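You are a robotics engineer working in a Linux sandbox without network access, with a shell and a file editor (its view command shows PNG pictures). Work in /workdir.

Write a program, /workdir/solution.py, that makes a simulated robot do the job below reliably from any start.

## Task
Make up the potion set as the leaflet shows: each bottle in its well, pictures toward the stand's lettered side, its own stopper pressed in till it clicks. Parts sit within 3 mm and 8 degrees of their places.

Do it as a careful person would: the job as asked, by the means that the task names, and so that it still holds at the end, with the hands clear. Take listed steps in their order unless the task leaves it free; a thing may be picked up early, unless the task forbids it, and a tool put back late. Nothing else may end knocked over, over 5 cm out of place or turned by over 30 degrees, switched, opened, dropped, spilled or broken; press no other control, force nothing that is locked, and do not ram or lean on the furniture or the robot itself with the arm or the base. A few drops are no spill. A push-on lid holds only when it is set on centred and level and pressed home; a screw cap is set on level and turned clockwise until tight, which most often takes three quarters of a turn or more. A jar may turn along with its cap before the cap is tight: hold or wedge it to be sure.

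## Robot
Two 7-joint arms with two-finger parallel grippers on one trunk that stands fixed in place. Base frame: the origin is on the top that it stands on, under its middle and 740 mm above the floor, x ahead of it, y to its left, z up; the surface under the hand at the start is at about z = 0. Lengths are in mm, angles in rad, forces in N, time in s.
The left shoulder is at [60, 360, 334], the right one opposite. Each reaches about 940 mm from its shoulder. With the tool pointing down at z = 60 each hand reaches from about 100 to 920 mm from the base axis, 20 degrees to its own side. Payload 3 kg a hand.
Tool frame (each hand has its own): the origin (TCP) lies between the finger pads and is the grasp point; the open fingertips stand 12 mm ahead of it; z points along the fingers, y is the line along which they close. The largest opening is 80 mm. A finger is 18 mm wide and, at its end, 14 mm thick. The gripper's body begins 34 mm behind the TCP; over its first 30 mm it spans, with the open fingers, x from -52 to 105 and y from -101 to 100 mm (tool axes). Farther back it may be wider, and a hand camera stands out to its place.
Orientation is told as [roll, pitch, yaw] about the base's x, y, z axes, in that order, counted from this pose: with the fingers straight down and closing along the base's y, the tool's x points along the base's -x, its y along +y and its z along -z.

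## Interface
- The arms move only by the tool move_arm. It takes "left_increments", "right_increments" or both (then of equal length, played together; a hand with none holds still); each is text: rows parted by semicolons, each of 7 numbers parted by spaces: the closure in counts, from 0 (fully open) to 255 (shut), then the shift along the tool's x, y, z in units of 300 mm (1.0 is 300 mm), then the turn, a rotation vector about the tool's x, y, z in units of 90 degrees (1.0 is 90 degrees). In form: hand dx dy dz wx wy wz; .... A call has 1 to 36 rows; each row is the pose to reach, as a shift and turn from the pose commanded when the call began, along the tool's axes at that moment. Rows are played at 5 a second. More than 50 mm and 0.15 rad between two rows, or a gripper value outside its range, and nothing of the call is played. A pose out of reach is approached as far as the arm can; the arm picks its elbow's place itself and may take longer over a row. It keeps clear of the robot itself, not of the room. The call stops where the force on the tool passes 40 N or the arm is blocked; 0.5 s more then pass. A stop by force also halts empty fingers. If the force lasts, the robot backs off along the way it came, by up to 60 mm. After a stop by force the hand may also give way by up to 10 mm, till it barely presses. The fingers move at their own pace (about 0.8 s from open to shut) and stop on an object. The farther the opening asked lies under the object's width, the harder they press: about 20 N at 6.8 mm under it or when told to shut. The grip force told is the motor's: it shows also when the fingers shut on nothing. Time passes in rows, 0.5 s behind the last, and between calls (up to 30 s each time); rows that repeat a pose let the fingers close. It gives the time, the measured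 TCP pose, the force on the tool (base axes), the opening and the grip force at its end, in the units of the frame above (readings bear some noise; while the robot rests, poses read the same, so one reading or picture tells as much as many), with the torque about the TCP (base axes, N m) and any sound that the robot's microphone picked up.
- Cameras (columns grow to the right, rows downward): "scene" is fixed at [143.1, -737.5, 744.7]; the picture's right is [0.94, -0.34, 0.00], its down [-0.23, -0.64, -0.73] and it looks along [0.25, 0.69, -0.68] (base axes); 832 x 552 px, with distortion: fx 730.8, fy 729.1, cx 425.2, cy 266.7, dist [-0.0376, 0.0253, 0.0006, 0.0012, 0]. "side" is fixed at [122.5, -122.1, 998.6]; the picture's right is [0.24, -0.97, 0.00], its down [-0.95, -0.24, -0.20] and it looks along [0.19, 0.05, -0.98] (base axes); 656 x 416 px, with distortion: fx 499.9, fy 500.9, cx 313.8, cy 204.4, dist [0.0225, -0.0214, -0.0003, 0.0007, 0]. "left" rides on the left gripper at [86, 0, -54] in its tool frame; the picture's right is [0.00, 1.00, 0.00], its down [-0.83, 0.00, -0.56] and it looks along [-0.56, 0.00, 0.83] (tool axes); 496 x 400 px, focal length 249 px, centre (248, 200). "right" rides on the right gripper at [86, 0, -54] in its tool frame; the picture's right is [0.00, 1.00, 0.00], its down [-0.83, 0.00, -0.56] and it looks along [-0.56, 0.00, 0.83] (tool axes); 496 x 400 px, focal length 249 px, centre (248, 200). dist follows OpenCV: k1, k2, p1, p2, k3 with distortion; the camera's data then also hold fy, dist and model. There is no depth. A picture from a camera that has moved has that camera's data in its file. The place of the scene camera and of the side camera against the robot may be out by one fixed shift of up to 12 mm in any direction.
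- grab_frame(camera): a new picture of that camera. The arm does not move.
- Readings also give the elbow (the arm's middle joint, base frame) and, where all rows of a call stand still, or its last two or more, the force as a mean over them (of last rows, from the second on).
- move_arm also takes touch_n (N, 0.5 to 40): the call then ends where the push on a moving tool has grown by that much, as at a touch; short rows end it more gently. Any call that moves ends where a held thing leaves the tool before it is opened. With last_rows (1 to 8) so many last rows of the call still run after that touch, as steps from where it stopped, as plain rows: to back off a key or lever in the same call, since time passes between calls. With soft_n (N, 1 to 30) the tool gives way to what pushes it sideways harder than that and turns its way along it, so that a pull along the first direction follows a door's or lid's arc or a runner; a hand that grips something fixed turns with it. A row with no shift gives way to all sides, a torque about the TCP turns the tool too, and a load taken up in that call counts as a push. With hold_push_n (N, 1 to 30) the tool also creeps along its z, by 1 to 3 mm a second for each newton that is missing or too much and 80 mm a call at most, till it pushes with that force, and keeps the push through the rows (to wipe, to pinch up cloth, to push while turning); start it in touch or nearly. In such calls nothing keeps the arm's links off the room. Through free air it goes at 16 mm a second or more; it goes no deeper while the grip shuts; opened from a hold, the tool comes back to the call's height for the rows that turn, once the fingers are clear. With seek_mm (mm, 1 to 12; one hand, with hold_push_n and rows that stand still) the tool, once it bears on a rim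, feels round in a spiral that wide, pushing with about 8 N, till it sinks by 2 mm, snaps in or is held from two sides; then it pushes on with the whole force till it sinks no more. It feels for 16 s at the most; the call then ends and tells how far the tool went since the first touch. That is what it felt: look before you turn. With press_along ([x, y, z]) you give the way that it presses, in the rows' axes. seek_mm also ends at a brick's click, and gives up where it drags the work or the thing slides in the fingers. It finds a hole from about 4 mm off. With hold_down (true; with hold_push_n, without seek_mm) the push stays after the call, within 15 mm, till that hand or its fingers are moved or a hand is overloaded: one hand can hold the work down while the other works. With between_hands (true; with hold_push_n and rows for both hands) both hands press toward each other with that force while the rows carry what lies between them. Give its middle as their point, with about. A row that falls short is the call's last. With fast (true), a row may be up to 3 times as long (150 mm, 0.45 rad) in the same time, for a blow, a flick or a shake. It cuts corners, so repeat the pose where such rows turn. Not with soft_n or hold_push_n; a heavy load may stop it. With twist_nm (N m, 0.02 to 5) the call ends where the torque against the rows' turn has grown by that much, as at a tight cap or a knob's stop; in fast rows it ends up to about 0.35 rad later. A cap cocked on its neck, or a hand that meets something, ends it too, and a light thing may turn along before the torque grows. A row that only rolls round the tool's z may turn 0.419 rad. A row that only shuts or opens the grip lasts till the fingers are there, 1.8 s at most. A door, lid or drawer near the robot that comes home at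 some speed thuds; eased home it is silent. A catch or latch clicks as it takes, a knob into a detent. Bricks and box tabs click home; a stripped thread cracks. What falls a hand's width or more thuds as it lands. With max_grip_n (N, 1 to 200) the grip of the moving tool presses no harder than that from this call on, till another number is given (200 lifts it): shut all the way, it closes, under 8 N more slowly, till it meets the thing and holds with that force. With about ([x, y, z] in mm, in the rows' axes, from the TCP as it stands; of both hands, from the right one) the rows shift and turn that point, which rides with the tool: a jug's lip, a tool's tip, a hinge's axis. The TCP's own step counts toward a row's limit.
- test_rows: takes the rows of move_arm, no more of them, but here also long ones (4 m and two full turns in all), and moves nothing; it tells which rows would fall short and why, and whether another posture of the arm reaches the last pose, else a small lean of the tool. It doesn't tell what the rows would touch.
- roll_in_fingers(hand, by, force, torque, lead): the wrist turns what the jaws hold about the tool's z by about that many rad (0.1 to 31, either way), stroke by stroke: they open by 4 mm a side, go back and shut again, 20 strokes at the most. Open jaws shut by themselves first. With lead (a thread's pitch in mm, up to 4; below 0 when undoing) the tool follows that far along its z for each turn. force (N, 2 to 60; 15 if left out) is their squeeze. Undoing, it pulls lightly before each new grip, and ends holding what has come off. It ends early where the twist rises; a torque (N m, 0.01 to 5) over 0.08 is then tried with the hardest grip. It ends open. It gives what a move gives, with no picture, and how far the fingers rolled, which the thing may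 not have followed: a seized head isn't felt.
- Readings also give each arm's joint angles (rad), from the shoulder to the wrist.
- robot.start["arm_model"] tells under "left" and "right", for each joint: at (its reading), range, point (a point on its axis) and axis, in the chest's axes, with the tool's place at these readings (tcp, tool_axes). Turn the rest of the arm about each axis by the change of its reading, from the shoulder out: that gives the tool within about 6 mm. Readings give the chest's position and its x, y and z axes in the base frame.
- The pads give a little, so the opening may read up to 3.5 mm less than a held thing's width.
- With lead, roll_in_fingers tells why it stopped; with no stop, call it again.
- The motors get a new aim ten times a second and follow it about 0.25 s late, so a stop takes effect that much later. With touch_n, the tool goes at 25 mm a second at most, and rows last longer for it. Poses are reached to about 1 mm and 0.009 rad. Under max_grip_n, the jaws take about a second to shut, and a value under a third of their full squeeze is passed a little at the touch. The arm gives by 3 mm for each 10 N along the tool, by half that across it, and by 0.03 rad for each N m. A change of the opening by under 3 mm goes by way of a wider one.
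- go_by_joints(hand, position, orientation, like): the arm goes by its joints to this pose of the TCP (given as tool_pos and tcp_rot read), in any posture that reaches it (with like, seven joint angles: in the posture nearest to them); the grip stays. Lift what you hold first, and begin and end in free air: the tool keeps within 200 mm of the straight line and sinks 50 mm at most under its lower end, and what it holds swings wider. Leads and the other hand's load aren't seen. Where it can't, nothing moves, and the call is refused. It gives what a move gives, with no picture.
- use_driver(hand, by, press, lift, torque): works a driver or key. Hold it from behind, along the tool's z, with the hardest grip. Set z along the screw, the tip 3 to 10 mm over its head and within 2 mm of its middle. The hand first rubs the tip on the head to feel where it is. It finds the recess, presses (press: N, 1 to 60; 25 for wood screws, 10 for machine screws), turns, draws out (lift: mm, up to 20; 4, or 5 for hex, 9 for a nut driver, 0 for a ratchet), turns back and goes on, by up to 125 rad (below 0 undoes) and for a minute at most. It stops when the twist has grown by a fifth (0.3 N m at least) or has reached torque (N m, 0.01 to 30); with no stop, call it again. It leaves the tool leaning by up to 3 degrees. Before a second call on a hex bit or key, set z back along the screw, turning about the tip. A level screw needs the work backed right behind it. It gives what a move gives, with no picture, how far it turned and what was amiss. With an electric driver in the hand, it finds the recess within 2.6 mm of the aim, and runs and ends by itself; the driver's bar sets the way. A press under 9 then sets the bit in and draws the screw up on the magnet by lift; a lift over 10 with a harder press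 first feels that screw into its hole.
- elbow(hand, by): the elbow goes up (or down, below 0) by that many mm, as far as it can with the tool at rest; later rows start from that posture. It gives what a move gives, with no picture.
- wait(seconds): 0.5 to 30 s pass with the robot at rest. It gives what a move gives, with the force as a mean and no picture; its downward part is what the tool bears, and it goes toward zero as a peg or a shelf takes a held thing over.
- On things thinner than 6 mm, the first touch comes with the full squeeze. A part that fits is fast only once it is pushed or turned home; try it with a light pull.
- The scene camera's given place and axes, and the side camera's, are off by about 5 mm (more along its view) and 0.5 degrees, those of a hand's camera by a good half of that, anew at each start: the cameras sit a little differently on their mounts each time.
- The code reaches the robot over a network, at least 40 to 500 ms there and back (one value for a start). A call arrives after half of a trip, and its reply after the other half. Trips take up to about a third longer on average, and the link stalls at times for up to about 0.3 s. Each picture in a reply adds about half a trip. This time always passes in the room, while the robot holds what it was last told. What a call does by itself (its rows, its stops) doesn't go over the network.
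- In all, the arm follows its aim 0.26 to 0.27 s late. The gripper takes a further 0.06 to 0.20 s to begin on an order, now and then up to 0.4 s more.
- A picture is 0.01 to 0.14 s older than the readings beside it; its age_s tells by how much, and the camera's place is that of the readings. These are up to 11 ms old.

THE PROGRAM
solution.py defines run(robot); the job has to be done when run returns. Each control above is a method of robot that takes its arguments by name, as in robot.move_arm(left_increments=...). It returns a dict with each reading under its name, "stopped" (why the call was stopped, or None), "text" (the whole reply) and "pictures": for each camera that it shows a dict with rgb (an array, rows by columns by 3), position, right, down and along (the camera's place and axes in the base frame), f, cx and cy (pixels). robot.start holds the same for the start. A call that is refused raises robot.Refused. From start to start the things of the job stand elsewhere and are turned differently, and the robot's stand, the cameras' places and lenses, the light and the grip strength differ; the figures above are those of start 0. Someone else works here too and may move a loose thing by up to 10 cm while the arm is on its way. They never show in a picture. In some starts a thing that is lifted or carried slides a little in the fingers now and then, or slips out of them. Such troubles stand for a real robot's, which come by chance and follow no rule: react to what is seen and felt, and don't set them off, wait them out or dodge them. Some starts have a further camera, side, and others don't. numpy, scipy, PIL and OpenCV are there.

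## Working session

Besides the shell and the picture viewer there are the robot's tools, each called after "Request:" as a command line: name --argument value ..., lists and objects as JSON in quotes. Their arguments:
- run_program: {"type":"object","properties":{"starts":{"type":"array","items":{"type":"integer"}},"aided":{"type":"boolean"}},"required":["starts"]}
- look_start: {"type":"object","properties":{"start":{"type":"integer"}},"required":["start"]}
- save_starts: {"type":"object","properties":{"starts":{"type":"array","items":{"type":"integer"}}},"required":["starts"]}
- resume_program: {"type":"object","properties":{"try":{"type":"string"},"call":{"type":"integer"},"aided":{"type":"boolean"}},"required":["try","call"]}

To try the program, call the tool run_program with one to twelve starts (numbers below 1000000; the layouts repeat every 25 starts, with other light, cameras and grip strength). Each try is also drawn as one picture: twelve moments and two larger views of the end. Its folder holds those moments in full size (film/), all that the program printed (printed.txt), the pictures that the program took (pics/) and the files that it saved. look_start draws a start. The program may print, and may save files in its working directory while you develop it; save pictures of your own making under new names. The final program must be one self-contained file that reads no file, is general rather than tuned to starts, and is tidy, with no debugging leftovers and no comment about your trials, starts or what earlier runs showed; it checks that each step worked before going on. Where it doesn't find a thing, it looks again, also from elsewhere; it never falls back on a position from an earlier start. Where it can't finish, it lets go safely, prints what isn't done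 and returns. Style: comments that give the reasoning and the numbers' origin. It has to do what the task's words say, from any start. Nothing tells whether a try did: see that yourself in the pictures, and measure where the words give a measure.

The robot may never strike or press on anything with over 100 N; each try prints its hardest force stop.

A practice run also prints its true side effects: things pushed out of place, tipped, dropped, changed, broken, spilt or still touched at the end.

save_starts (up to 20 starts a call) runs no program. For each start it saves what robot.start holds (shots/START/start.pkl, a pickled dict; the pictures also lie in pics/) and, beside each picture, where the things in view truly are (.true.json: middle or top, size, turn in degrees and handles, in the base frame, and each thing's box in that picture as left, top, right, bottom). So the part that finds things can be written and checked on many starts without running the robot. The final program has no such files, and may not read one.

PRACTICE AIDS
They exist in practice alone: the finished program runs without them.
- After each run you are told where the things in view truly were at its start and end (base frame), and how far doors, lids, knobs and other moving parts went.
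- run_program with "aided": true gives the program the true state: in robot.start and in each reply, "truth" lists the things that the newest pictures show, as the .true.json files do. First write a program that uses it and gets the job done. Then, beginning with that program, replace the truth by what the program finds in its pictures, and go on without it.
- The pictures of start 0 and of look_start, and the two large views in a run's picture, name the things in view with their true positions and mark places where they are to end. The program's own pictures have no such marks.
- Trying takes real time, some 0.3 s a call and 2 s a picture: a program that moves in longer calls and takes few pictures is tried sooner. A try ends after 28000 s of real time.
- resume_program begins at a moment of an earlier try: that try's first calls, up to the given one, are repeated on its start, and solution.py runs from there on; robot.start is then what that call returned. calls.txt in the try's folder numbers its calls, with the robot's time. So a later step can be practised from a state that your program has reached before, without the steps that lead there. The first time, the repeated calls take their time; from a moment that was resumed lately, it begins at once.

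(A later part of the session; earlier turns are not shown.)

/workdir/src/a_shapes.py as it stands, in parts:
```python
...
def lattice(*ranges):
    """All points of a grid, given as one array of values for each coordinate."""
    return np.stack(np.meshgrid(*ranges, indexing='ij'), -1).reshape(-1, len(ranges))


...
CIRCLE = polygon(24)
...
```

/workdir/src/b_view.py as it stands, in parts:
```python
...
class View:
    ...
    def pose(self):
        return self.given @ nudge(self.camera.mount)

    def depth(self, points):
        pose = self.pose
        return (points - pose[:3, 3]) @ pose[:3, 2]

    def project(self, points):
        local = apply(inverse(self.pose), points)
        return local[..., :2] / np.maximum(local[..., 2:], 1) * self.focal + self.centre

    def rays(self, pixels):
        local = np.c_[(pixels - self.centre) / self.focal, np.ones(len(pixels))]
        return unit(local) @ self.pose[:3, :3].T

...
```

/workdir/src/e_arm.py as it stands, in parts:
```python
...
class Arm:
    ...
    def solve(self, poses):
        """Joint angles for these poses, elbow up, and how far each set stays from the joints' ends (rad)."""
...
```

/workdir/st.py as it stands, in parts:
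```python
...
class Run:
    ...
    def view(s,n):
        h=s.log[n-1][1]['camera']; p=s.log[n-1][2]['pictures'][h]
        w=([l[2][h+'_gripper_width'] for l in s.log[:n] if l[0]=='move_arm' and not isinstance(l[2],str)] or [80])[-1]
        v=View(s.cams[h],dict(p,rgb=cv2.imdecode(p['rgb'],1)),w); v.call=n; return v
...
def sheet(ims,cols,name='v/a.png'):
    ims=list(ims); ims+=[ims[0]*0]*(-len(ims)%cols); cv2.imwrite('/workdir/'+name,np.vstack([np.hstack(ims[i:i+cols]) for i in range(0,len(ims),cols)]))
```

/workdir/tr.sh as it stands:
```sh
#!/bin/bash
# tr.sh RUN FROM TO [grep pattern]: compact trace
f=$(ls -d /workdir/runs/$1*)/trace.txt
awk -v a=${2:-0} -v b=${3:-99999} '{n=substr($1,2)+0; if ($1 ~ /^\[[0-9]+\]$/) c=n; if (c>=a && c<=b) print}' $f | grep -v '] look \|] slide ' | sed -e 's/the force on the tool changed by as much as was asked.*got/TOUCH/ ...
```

```bash
cd /workdir; W=240 ./tr.sh 020_start18 526 550 | grep -v '] likeness' | head -40; W=200 ./tr.sh 020_start18 588 1200 'bring six|approach six|SETB|fit_part six|label_ev.*six' | head -50; python3 - <<'EOF'
exec(open('st.py').read())
r=Run('020_start18')
import re
T=open(r.dir+'/trace.txt').read()
ns=[int(x) for x in re.findall(r'\[(\d+)\] SETBACK the six-sided bottle is not where',T)]; print(ns)
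sheet([cv2.resize(r.view(n).raw[:,:,::-1],(372,300)) for n in ns[:8]],4)
EOF
```

```text
[528] move left 21 {} t 735.0 [117.7, -6.7, 148.8] [-0.003, -0.141, -0.869] F [-0.3, -0.7, 0.0] w 32.5 0.1 
[529] fit_part six-sided bottle [ 85.24 -40.03 -0. ] yaw 138.6 tilt 0.0 support 0.48
[529] label_evidence six-sided bottle best 120 ev 0.00 seen 0.00 (array([ 0. , -0.71, -1.74, -1.24, -1.12, -0.3 ]), array([0. , 0.71, 1.76, 1.24, 1.12, 0.37]))
[532] move left 16 {} t 747.5 [87.2, -41.9, 99.2] [-0.004, 0.698, -0.726] F [-0.1, -1.0, 0.3] w 42.7 0.1 
[532] approach six-sided bottle left cost 4.2 final False width 32 height 41 lean 40 goal [ 450. -130. 0.] yaw 60.0 tilt 0.0
[532] >> take six-sided bottle 
[533] fit_part six-sided bottle [ 85.36 -40.15 -0. ] yaw 138.3 tilt 0.0 support 0.65
[534] move left 2 T t 749.2 [87.4, -41.4, 91.6] [-0.004, 0.698, -0.726] F [0.1, -0.7, 0.4] w 42.7 0.1 
[535] fit_part six-sided bottle [ 85.76 -40.07 -0. ] yaw 138.2 tilt 0.0 support 0.66
[536] move left 9 T t 752.4 [87.6, -41.7, 58.8] [-0.004, 0.698, -0.726] F [-0.4, -0.3, 0.3] w 42.7 0.1 
[537] fit_part six-sided bottle [ 85.51 -40.13 -0. ] yaw 138.6 tilt 0.0 support 0.55
[538] move left 4 T t 754.6 [87.2, -40.1, 44.1] [0.009, 0.691, -0.719] F [-0.1, 0.1, -0.8] w 42.7 0.0 
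[539] fit_part six-sided bottle [ 85.65 -40.13 -0. ] yaw 139.7 tilt 0.0 support 0.45
[540] move left 2 {} t 756.6 [87.2, -40.2, 44.1] [0.01, 0.691, -0.719] F [-0.3, 0.3, -0.5] w 31.5 32.0 
[541] move left 3 {} t 758.0 [87.2, -39.8, 64.4] [0.011, 0.691, -0.717] F [0.9, 0.0, 0.2] w 31.5 32.2 
[541] >> place six-sided bottle 
[541] SETBACK there is no way to carry the six-sided bottle
[541] >> back_off
[541] >> place six-sided bottle 
[544] move left 4 {} t 762.6 [86.6, -41.4, 57.6] [-0.003, 0.698, -0.709] F [-0.3, 0.5, -0.1] w 31.5 32.2 
[544] >> set_down six-sided bottle 
[545] fit_part six-sided bottle HELD [-33.54 -1. 27.13] yaw -1.1 tilt 130.8 support 0.56
[545] in_hand belief [-33.54 -1. 27.13] yaw -1.1 tilt 130.8 TRUE-belief mid(base) [-2.62 2.76 -0.67] {'yaw': -101.0, 'tilt': 1}
[546] move left 3 T t 764.6 [85.0, -38.6, 49.7] [0.039, 0.855, -0.683] F [-0.4, 0.7, -1.0] w 31.5 31.1 
[547] move left 8 T t 766.3 [84.3, -39.3, 46.1] [0.038, 0.855, -0.681] F [-0.4, 0.1, 1.1] w 31.5 31.9 ["stopped in row 4 (left hand): TOUCH"]
[548] move left 2 {} t 767.7 [84.3, -39.3, 46.0] [0.037, 0.856, -0.682] F [-0.8, 0.5, 0.3] w 41.4 0.0 
[549] move left 6 {} t 769.8 [84.8, -39.2, 100.2] [0.037, 0.853, -0.68] F [-0.3, -0.3, 0.5] w 41.4 0.2 
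[550] move left 2 {} t 771.0 [85.3, -39.8, 130.7] [0.037, 0.853, -0.68] F [0.1, 0.3, 0.8] w 41.4 0.1 
[550] >> survey
[588] == bring six-sided bottle {'aside': False}
[588] label_evidence six-sided bottle best 180 ev 0.00 seen 0.00 (array([-0.38, 0. , 0. , -0.75, -1.42, -1.15]), array([0.39, 0. , 0. , 0.76, 1.42, 1.15]))
[592] fit_part six-sided bottle [ 74.67 -31.03 -0. ] yaw 78.2 tilt 0.0 support 0.81
[592] label_evidence six-sided bottle best 180 ev 0.33 seen 0.33 (array([-0.23, 0.33, -0.65, -0.79, -1.4 , -1.12]), array([0.32, 0.33, 0.65, 0.81, 1.4 , 1.12]))
[600] fit_part six-sided bottle [ 74.6 -31.06 -0. ] yaw 78.1 tilt 0.0 support 0.75
[600] label_evidence six-sided bottle best 180 ev 0.89 seen 0.89 (array([-0.28, 0.89, -1.1 , -0.78, -1.4 , -1.12]), array([0.33, 0.89, 1.1 , 0.81, 1.4 , 1.12]))
[626] SETBACK there is no way to take the six-sided bottle
[776] SETBACK the toadstool stopper is not where it was
[865] == bring six-sided bottle {'aside': False}
[865] label_evidence six-sided bottle best 180 ev 0.00 seen 0.00 (array([-0.37, 0. , 0. , -0.78, -1.4 , -1.13]), array([0.37, 0. , 0. , 0.78, 1.4 , 1.13]))
[873] fit_part six-sided bottle [ 74.78 -31.11 -0. ] yaw 79.0 tilt 0.0 support 0.65
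[873] label_evidence six-sided bottle best 180 ev 0.00 seen 0.00 (array([-0.25, 0. , -0.06, -0.82, -1.4 , -1.11]), array([0.31, 0. , 0.06, 0.82, 1.4 , 1.11]))
[881] fit_part six-sided bottle [ 74.99 -30.93 -0. ] yaw 76.6 tilt 0.0 support 0.75
[881] label_evidence six-sided bottle best 180 ev 0.00 seen 0.00 (array([-0.36, 0. , -0.06, -0.78, -1.4 , -1.13]), array([0.36, 0. , 0.06, 0.78, 1.4 , 1.13]))
[891] fit_part six-sided bottle [ 74.85 -31.46 -0. ] yaw 77.2 tilt 0.0 support 0.81
[891] label_evidence six-sided bottle best 180 ev 0.00 seen 0.00 (array([-0.35, 0. , -0.61, -1.76, -1.4 , -1.13]), array([0.35, 0. , 0.73, 1.79, 1.4 , 1.13]))
[897] fit_part six-sided bottle [ 74.85 -31.46 -0. ] yaw 77.2 tilt 0.0 support 0.00
[897] SETBACK the six-sided bottle is not where it was
[898] == bring six-sided bottle {'aside': False}
[906] label_evidence six-sided bottle best 120 ev 0.00 seen 0.00 (array([ 0. , 0. , 0. , 0. , -0.7 , -0.97]), array([0. , 0. , 0. , 0. , 0.7 , 0.97]))
[910] fit_part six-sided bottle [ 75. -31.77 -0. ] yaw 16.0 tilt 0.0 support 0.86
[910] label_evidence six-sided bottle best 240 ev 0.00 seen 0.00 (array([-0.92, -0.54, 0. , 0. , -0.66, -0.97]), array([1. , 0.54, 0. , 0. , 0.66, 0.97]))
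[918] fit_part six-sided bottle [ 75.07 -31.3 -0. ] yaw 16.7 tilt 0.0 support 0.81
[918] label_evidence six-sided bottle best 240 ev 0.00 seen 0.00 (array([-0.95, -0.52, 0. , -0.21, -1.16, -1.03]), array([1. , 0.52, 0. , 0.21, 1.68, 1.03]))
[926] fit_part six-sided bottle [ 74.77 -31.2 -0. ] yaw 18.5 tilt 0.0 support 0.81
[926] label_evidence six-sided bottle best 240 ev 0.00 seen 0.00 (array([-0.9 , -0.46, 0. , -0.61, -2.04, -0.97]), array([1. , 0.46, 0. , 0.61, 2.36, 0.97]))
[933] approach six-sided bottle left cost 16.9 final False width 32 height 41 lean 40 goal [210. 120. 0.] yaw 180.0 tilt 0.0
[934] fit_part six-sided bottle [ 75.1 -31.31 -0. ] yaw -103.8 tilt 0.0 support 0.37
[934] SETBACK the six-sided bottle is not where it was
[935] == bring six-sided bottle {'aside': False}
[943] label_evidence six-sided bottle best 240 ev 0.00 seen 0.00 (array([-0.7 , -0.97, 0. , 0. , 0. , 0. ]), array([0.7 , 0.97, 0. , 0. , 0. , 0. ]))
[947] fit_part six-sided bottle [ 75.45 -31.11 -0. ] yaw -104.1 tilt 0.0 support 0.79
[947] label_evidence six-sided bottle best 360 ev 0.00 seen 0.00 (array([-0.66, -0.97, -0.97, -0.55, 0. , 0. ]), array([0.66, 0.97, 1. , 0.55, 0. , 0. ]))
[955] fit_part six-sided bottle [ 74.79 -31.59 -0. ] yaw -103.1 tilt 0.0 support 0.84
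[955] label_evidence six-sided bottle best 360 ev 0.00 seen 0.00 (array([-1.09, -1.02, -0.94, -0.52, 0. , -0.22]), array([1.68, 1.02, 1. , 0.52, 0. , 0.22]))
[963] fit_part six-sided bottle [ 74.92 -30.8 -0. ] yaw -102.5 tilt 0.0 support 0.82
[963] label_evidence six-sided bottle best 360 ev 0.00 seen 0.00 (array([-1.86, -1. , -0.92, -0.5 , 0. , -0.56]), array([2.35, 1. , 1. , 0.5 , 0. , 0.56]))
[970] approach six-sided bottle left cost 16.8 final False width 32 height 41 lean 40 goal [210. 120. 0.] yaw 180.0 tilt 0.0
[971] fit_part six-sided bottle [ 75.18 -31.05 -0. ] yaw -104.9 tilt 0.0 support 0.34
[971] SETBACK the six-sided bottle is not where it was
[972] == bring six-sided bottle {'aside': False}
[980] label_evidence six-sided bottle best 240 ev 0.00 seen 0.00 (array([-0.69, -0.97, 0. , 0. , 0. , 0. ]), array([0.69, 0.97, 0. , 0. , 0. , 0. ]))
[984] fit_part six-sided bottle [ 75.53 -30.96 -0. ] yaw -104.4 tilt 0.0 support 0.76
[984] label_evidence six-sided bottle best 360 ev 0.00 seen 0.00 (array([-0.63, -0.97, -0.9 , -0.56, 0. , 0. ]), array([0.63, 0.97, 1. , 0.56, 0. , 0. ]))
[992] fit_part six-sided bottle [ 74.84 -31.47 -0. ] yaw -103.8 tilt 0.0 support 0.82
[992] label_evidence six-sided bottle best 360 ev 0.00 seen 0.00 (array([-1.05, -1.06, -0.95, -0.54, 0. , -0.19]), array([1.64, 1.06, 1. , 0.54, 0. , 0.19]))
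[1000] fit_part six-sided bottle [ 75.07 -30.93 -0. ] yaw -101.5 tilt 0.0 support 0.85
[1000] label_evidence six-sided bottle best 360 ev 0.00 seen 0.00 (array([-1.84, -0.98, -0.92, -0.46, 0. , -0.62]), array([2.35, 0.98, 1. , 0.46, 0. , 0.62]))
[1007] approach six-sided bottle left cost 16.8 final False width 32 height 41 lean 40 goal [210. 120. 0.] yaw 180.0 tilt 0.0
[1008] fit_part six-sided bottle [ 75.02 -31.25 -0. ] yaw -104.3 tilt 0.0 support 0.34
[188, 897, 934, 971, 1008, 1045, 1082, 1119, 1156]
```

View /workdir/v/a.png

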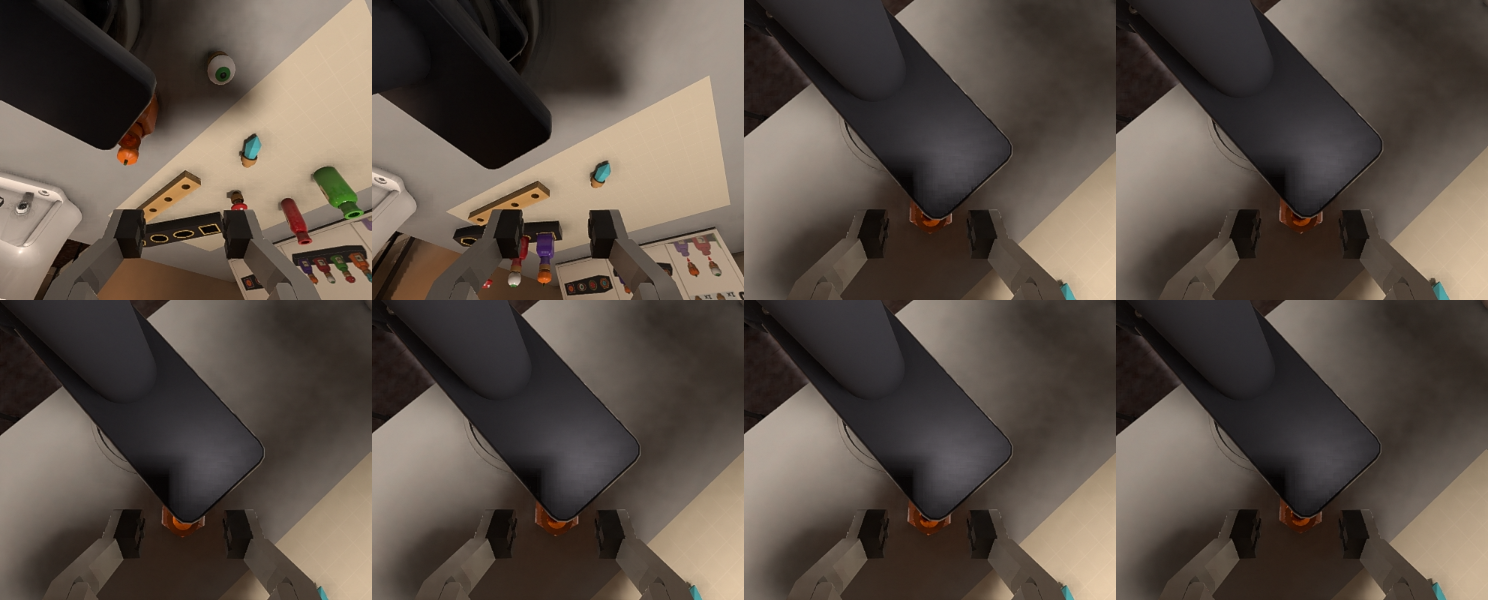

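```bash
cd /workdir; sed -n '/^class View/,/^def vote/p' src/b_view.py | head -120; python3 - <<'EOF'
exec(open('st.py').read())
r=Run('020_start18')
ims=[]
def draw(v,pts,c):
    for p in v.project(np.array(pts)): cv2.circle(im,tuple(np.int32(p)),2,c,-1)
for n in (188,897,934,545,178,209):
    v=r.view(n); im=v.raw[:,:,::-1].copy(); im=np.uint8(255*(im/255.)**.6)
    print(n,v.pose[:3,3]); cv2.putText(im,str(n),(2,12),0,.5,(0,255,255))
    ims.append(im)
sheet(ims,3)
EOF
```

```text
class View:
    """One picture of a hand camera."""

    def __init__(self, camera, picture, opening):
        self.camera = camera
        self.raw = np.asarray(picture['rgb'])
        self.focal = picture['f']
        self.centre = np.array([picture['cx'], picture['cy']]) - 0.5  # as an array index
        axes = Rotation.from_matrix(np.array([picture['right'], picture['down'], picture['along']]).T)
        self.given = frame(axes.as_matrix(), picture['position'])
        self.tool = self.given @ inverse(HAND_CAMERA)
        self.layers = {}
        self.clear = np.ones(self.raw.shape[:2], np.uint8)
        self.clear[:2] = self.clear[-14:] = self.clear[:, :2] = self.clear[:, -2:] = 0
        for side in (-1, 1):
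            finger = [(x * half, side * (opening / 2 + y), z) for x in (-1, 1)
                      for half, thick, z in ((9, 14, 12), (9, 15, -6), (11, 27, -22), (11, 27, -45))
                      for y in (0, thick)]
            self.paint(self.clear, apply(self.tool, finger), 0, 3 if camera.calibrated else 9)

    @property
    def pose(self):
        return self.given @ nudge(self.camera.mount)

    def depth(self, points):
        pose = self.pose
        return (points - pose[:3, 3]) @ pose[:3, 2]

    def project(self, points):
        local = apply(inverse(self.pose), points)
        return local[..., :2] / np.maximum(local[..., 2:], 1) * self.focal + self.centre

    def rays(self, pixels):
        local = np.c_[(pixels - self.centre) / self.focal, np.ones(len(pixels))]
        return unit(local) @ self.pose[:3, :3].T

    def paint(self, image, points, value, grow=0):
        """Fill the convex outline of these points, grown by so many pixels."""
        if self.depth(points).min() > 5:
            hull = cv2.convexHull(np.round(self.project(points).clip(-2000, 2000) * 8).astype(np.int32))
            cv2.fillConvexPoly(image, hull, value, shift=3)
            if grow:
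                cv2.polylines(image, [hull], True, value, 2 * grow, shift=3)

    def free(self, hiders=()):
        """The pixels that neither the fingers nor these convex bodies hide."""
        mask = self.clear.copy()
        for corners in hiders:
            self.paint(mask, corners, 0, 2)
        return mask

    def layer(self, name):
        """The balanced picture ('rgb', 'light'), or how well each pixel fits a material (0 to 1)."""
        if name not in self.layers:
            self.layers[name] = self.work_out(name).astype(np.float32)
        return self.layers[name]

    def work_out(self, name):
        if name == 'rgb':
            return cv2.GaussianBlur(self.raw / self.camera.grey, (0, 0), 0.6)
        rgb = self.layer('rgb')
        if name == 'light':
            return rgb.mean(2)
        if name == 'hue':
            return cv2.cvtColor(rgb, cv2.COLOR_RGB2HSV)[..., 0]
        if name == 'saturation':
            return np.ptp(rgb, axis=2) / (rgb.max(2) + 0.03)
        saturation = self.layer('saturation')
        if name in ('white', 'pale'):  # white that burns out in the picture has no colour cast to take off
            saturation = np.minimum(saturation, np.where(self.raw.max(2) > 225, np.ptp(self.raw, axis=2) / 255, 1))
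        if name == 'white':  # no colour, and lighter than what lies round it
            light = self.layer('light')
            around = cv2.medianBlur(np.uint8(np.clip(light * 150, 0, 255)), 41) / 150
            return ramp(saturation, 0.2, 0.12) * ramp(light / (around + 0.02), 1.0, 1.15)
        if name == 'pale':
            return ramp(saturation, 0.2, 0.12) * ramp(self.layer('light'), 0.25, 0.4)
        if name == 'line':  # thin, golden and lighter than both its sides
            light = self.layer('light')
            ridge = cv2.morphologyEx(light, cv2.MORPH_TOPHAT, np.ones((7, 7), np.uint8)) / (light + 0.15)
            return cv2.dilate(ramp(ridge, 0.05, 0.3) * self.layer('gold'), np.ones((3, 3), np.uint8))
        hue, spread, least = HUES[name.split()[-1]]
        least *= 0.6 if name.startswith('tint') else 1
        off = np.abs(hue_step(hue, self.layer('hue')))
        return ramp(off, 1.35 * spread, 0.85 * spread) * ramp(saturation, 0.8 * least, 1.2 * least)


def sample(image, pixels):
    """The image's values at these places (any shape), and 0 outside it."""
    flat = pixels.reshape(-1, 2).clip(-9, 9999).astype(np.float32)
    rows = np.resize(flat, (len(flat) // 1000 + 1, 1000, 2)) if len(flat) else np.zeros((1, 1, 2), np.float32)
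    values = cv2.remap(image.astype(np.float32, copy=False), rows, None, cv2.INTER_LINEAR)
    return values.reshape((-1,) + image.shape[2:])[:len(flat)].reshape(pixels.shape[:-1] + image.shape[2:])


def vote(views, name, points, masks=None):
188 [ 58.58  64.59 189.13]
897 [ 21.45  64.45 188.34]
934 [ 51.82 -10.4  194.8 ]
545 [ 62.15 -18.6  152.12]
178 [  83.46 -180.89  157.78]
209 [  47.57 -176.88  158.18]
```

View /workdir/v/a.png

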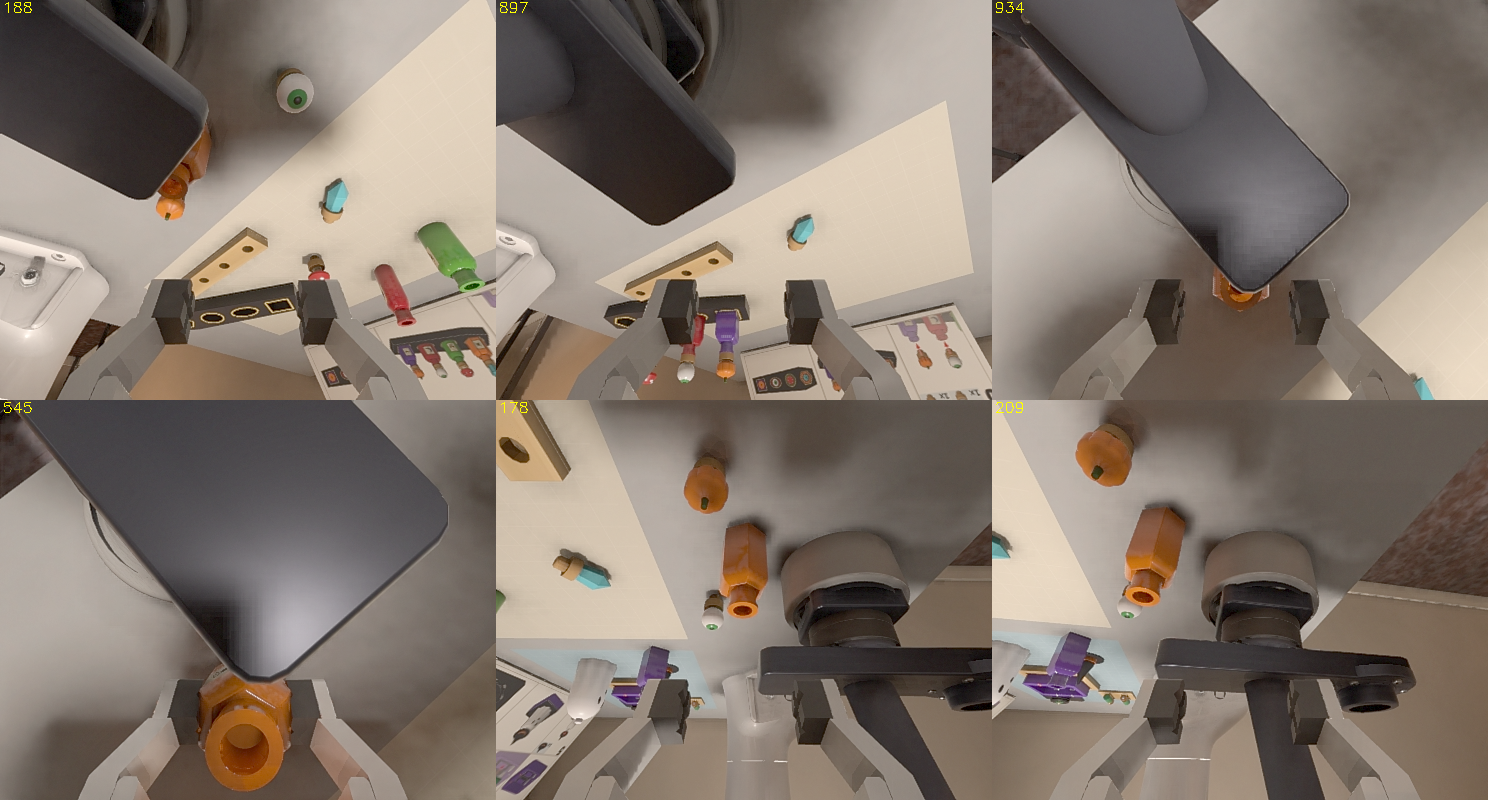

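```bash
cd /workdir; python3 - <<'EOF'
exec(open('st.py').read())
r=Run('020_start18')
def tri(obs):
    A=np.zeros((3,3));b=np.zeros(3)
    for n,p in obs:
        v=r.view(n); d=v.rays(np.array([p],float))[0]; M=np.eye(3)-np.outer(d,d); A+=M; b+=M@v.pose[:3,3]
    return np.linalg.solve(A,b)
print(tri([(934,(361,198)),(545,(458,115)),(188,(208,118)),(897,(241,180))]))
print(tri([(934,(251,296)),(545,(258,292)),(188,(145,203)),(897,(159,229))]))
ims=[]
box=lattice([-122,79],[-27,27],[74,99])
for n in (188,897,934,545,178,209):
    v=r.view(n); im=v.raw[:,:,::-1].copy(); im=np.uint8(255*(im/255.)**.6)
    for a,b in combinations(box,2):
        if (a!=b).sum()==1:
            P=np.linspace(a,b,40); P=P[v.depth(P)>10]
            if len(P)>1: cv2.polylines(im,[np.int32(v.project(P))],False,(0,255,255),1)
    for z in (0,40):
        P=np.c_[CIRCLE*52,np.full(24,z)]; cv2.polylines(im,[np.int32(v.project(P))],True,(0,255,0),1)
    ims.append(im)
sheet(ims,3)
EOF
```

```text
[ 72.05  26.17 105.23]
[ 72.37 -25.69 105.55]
```

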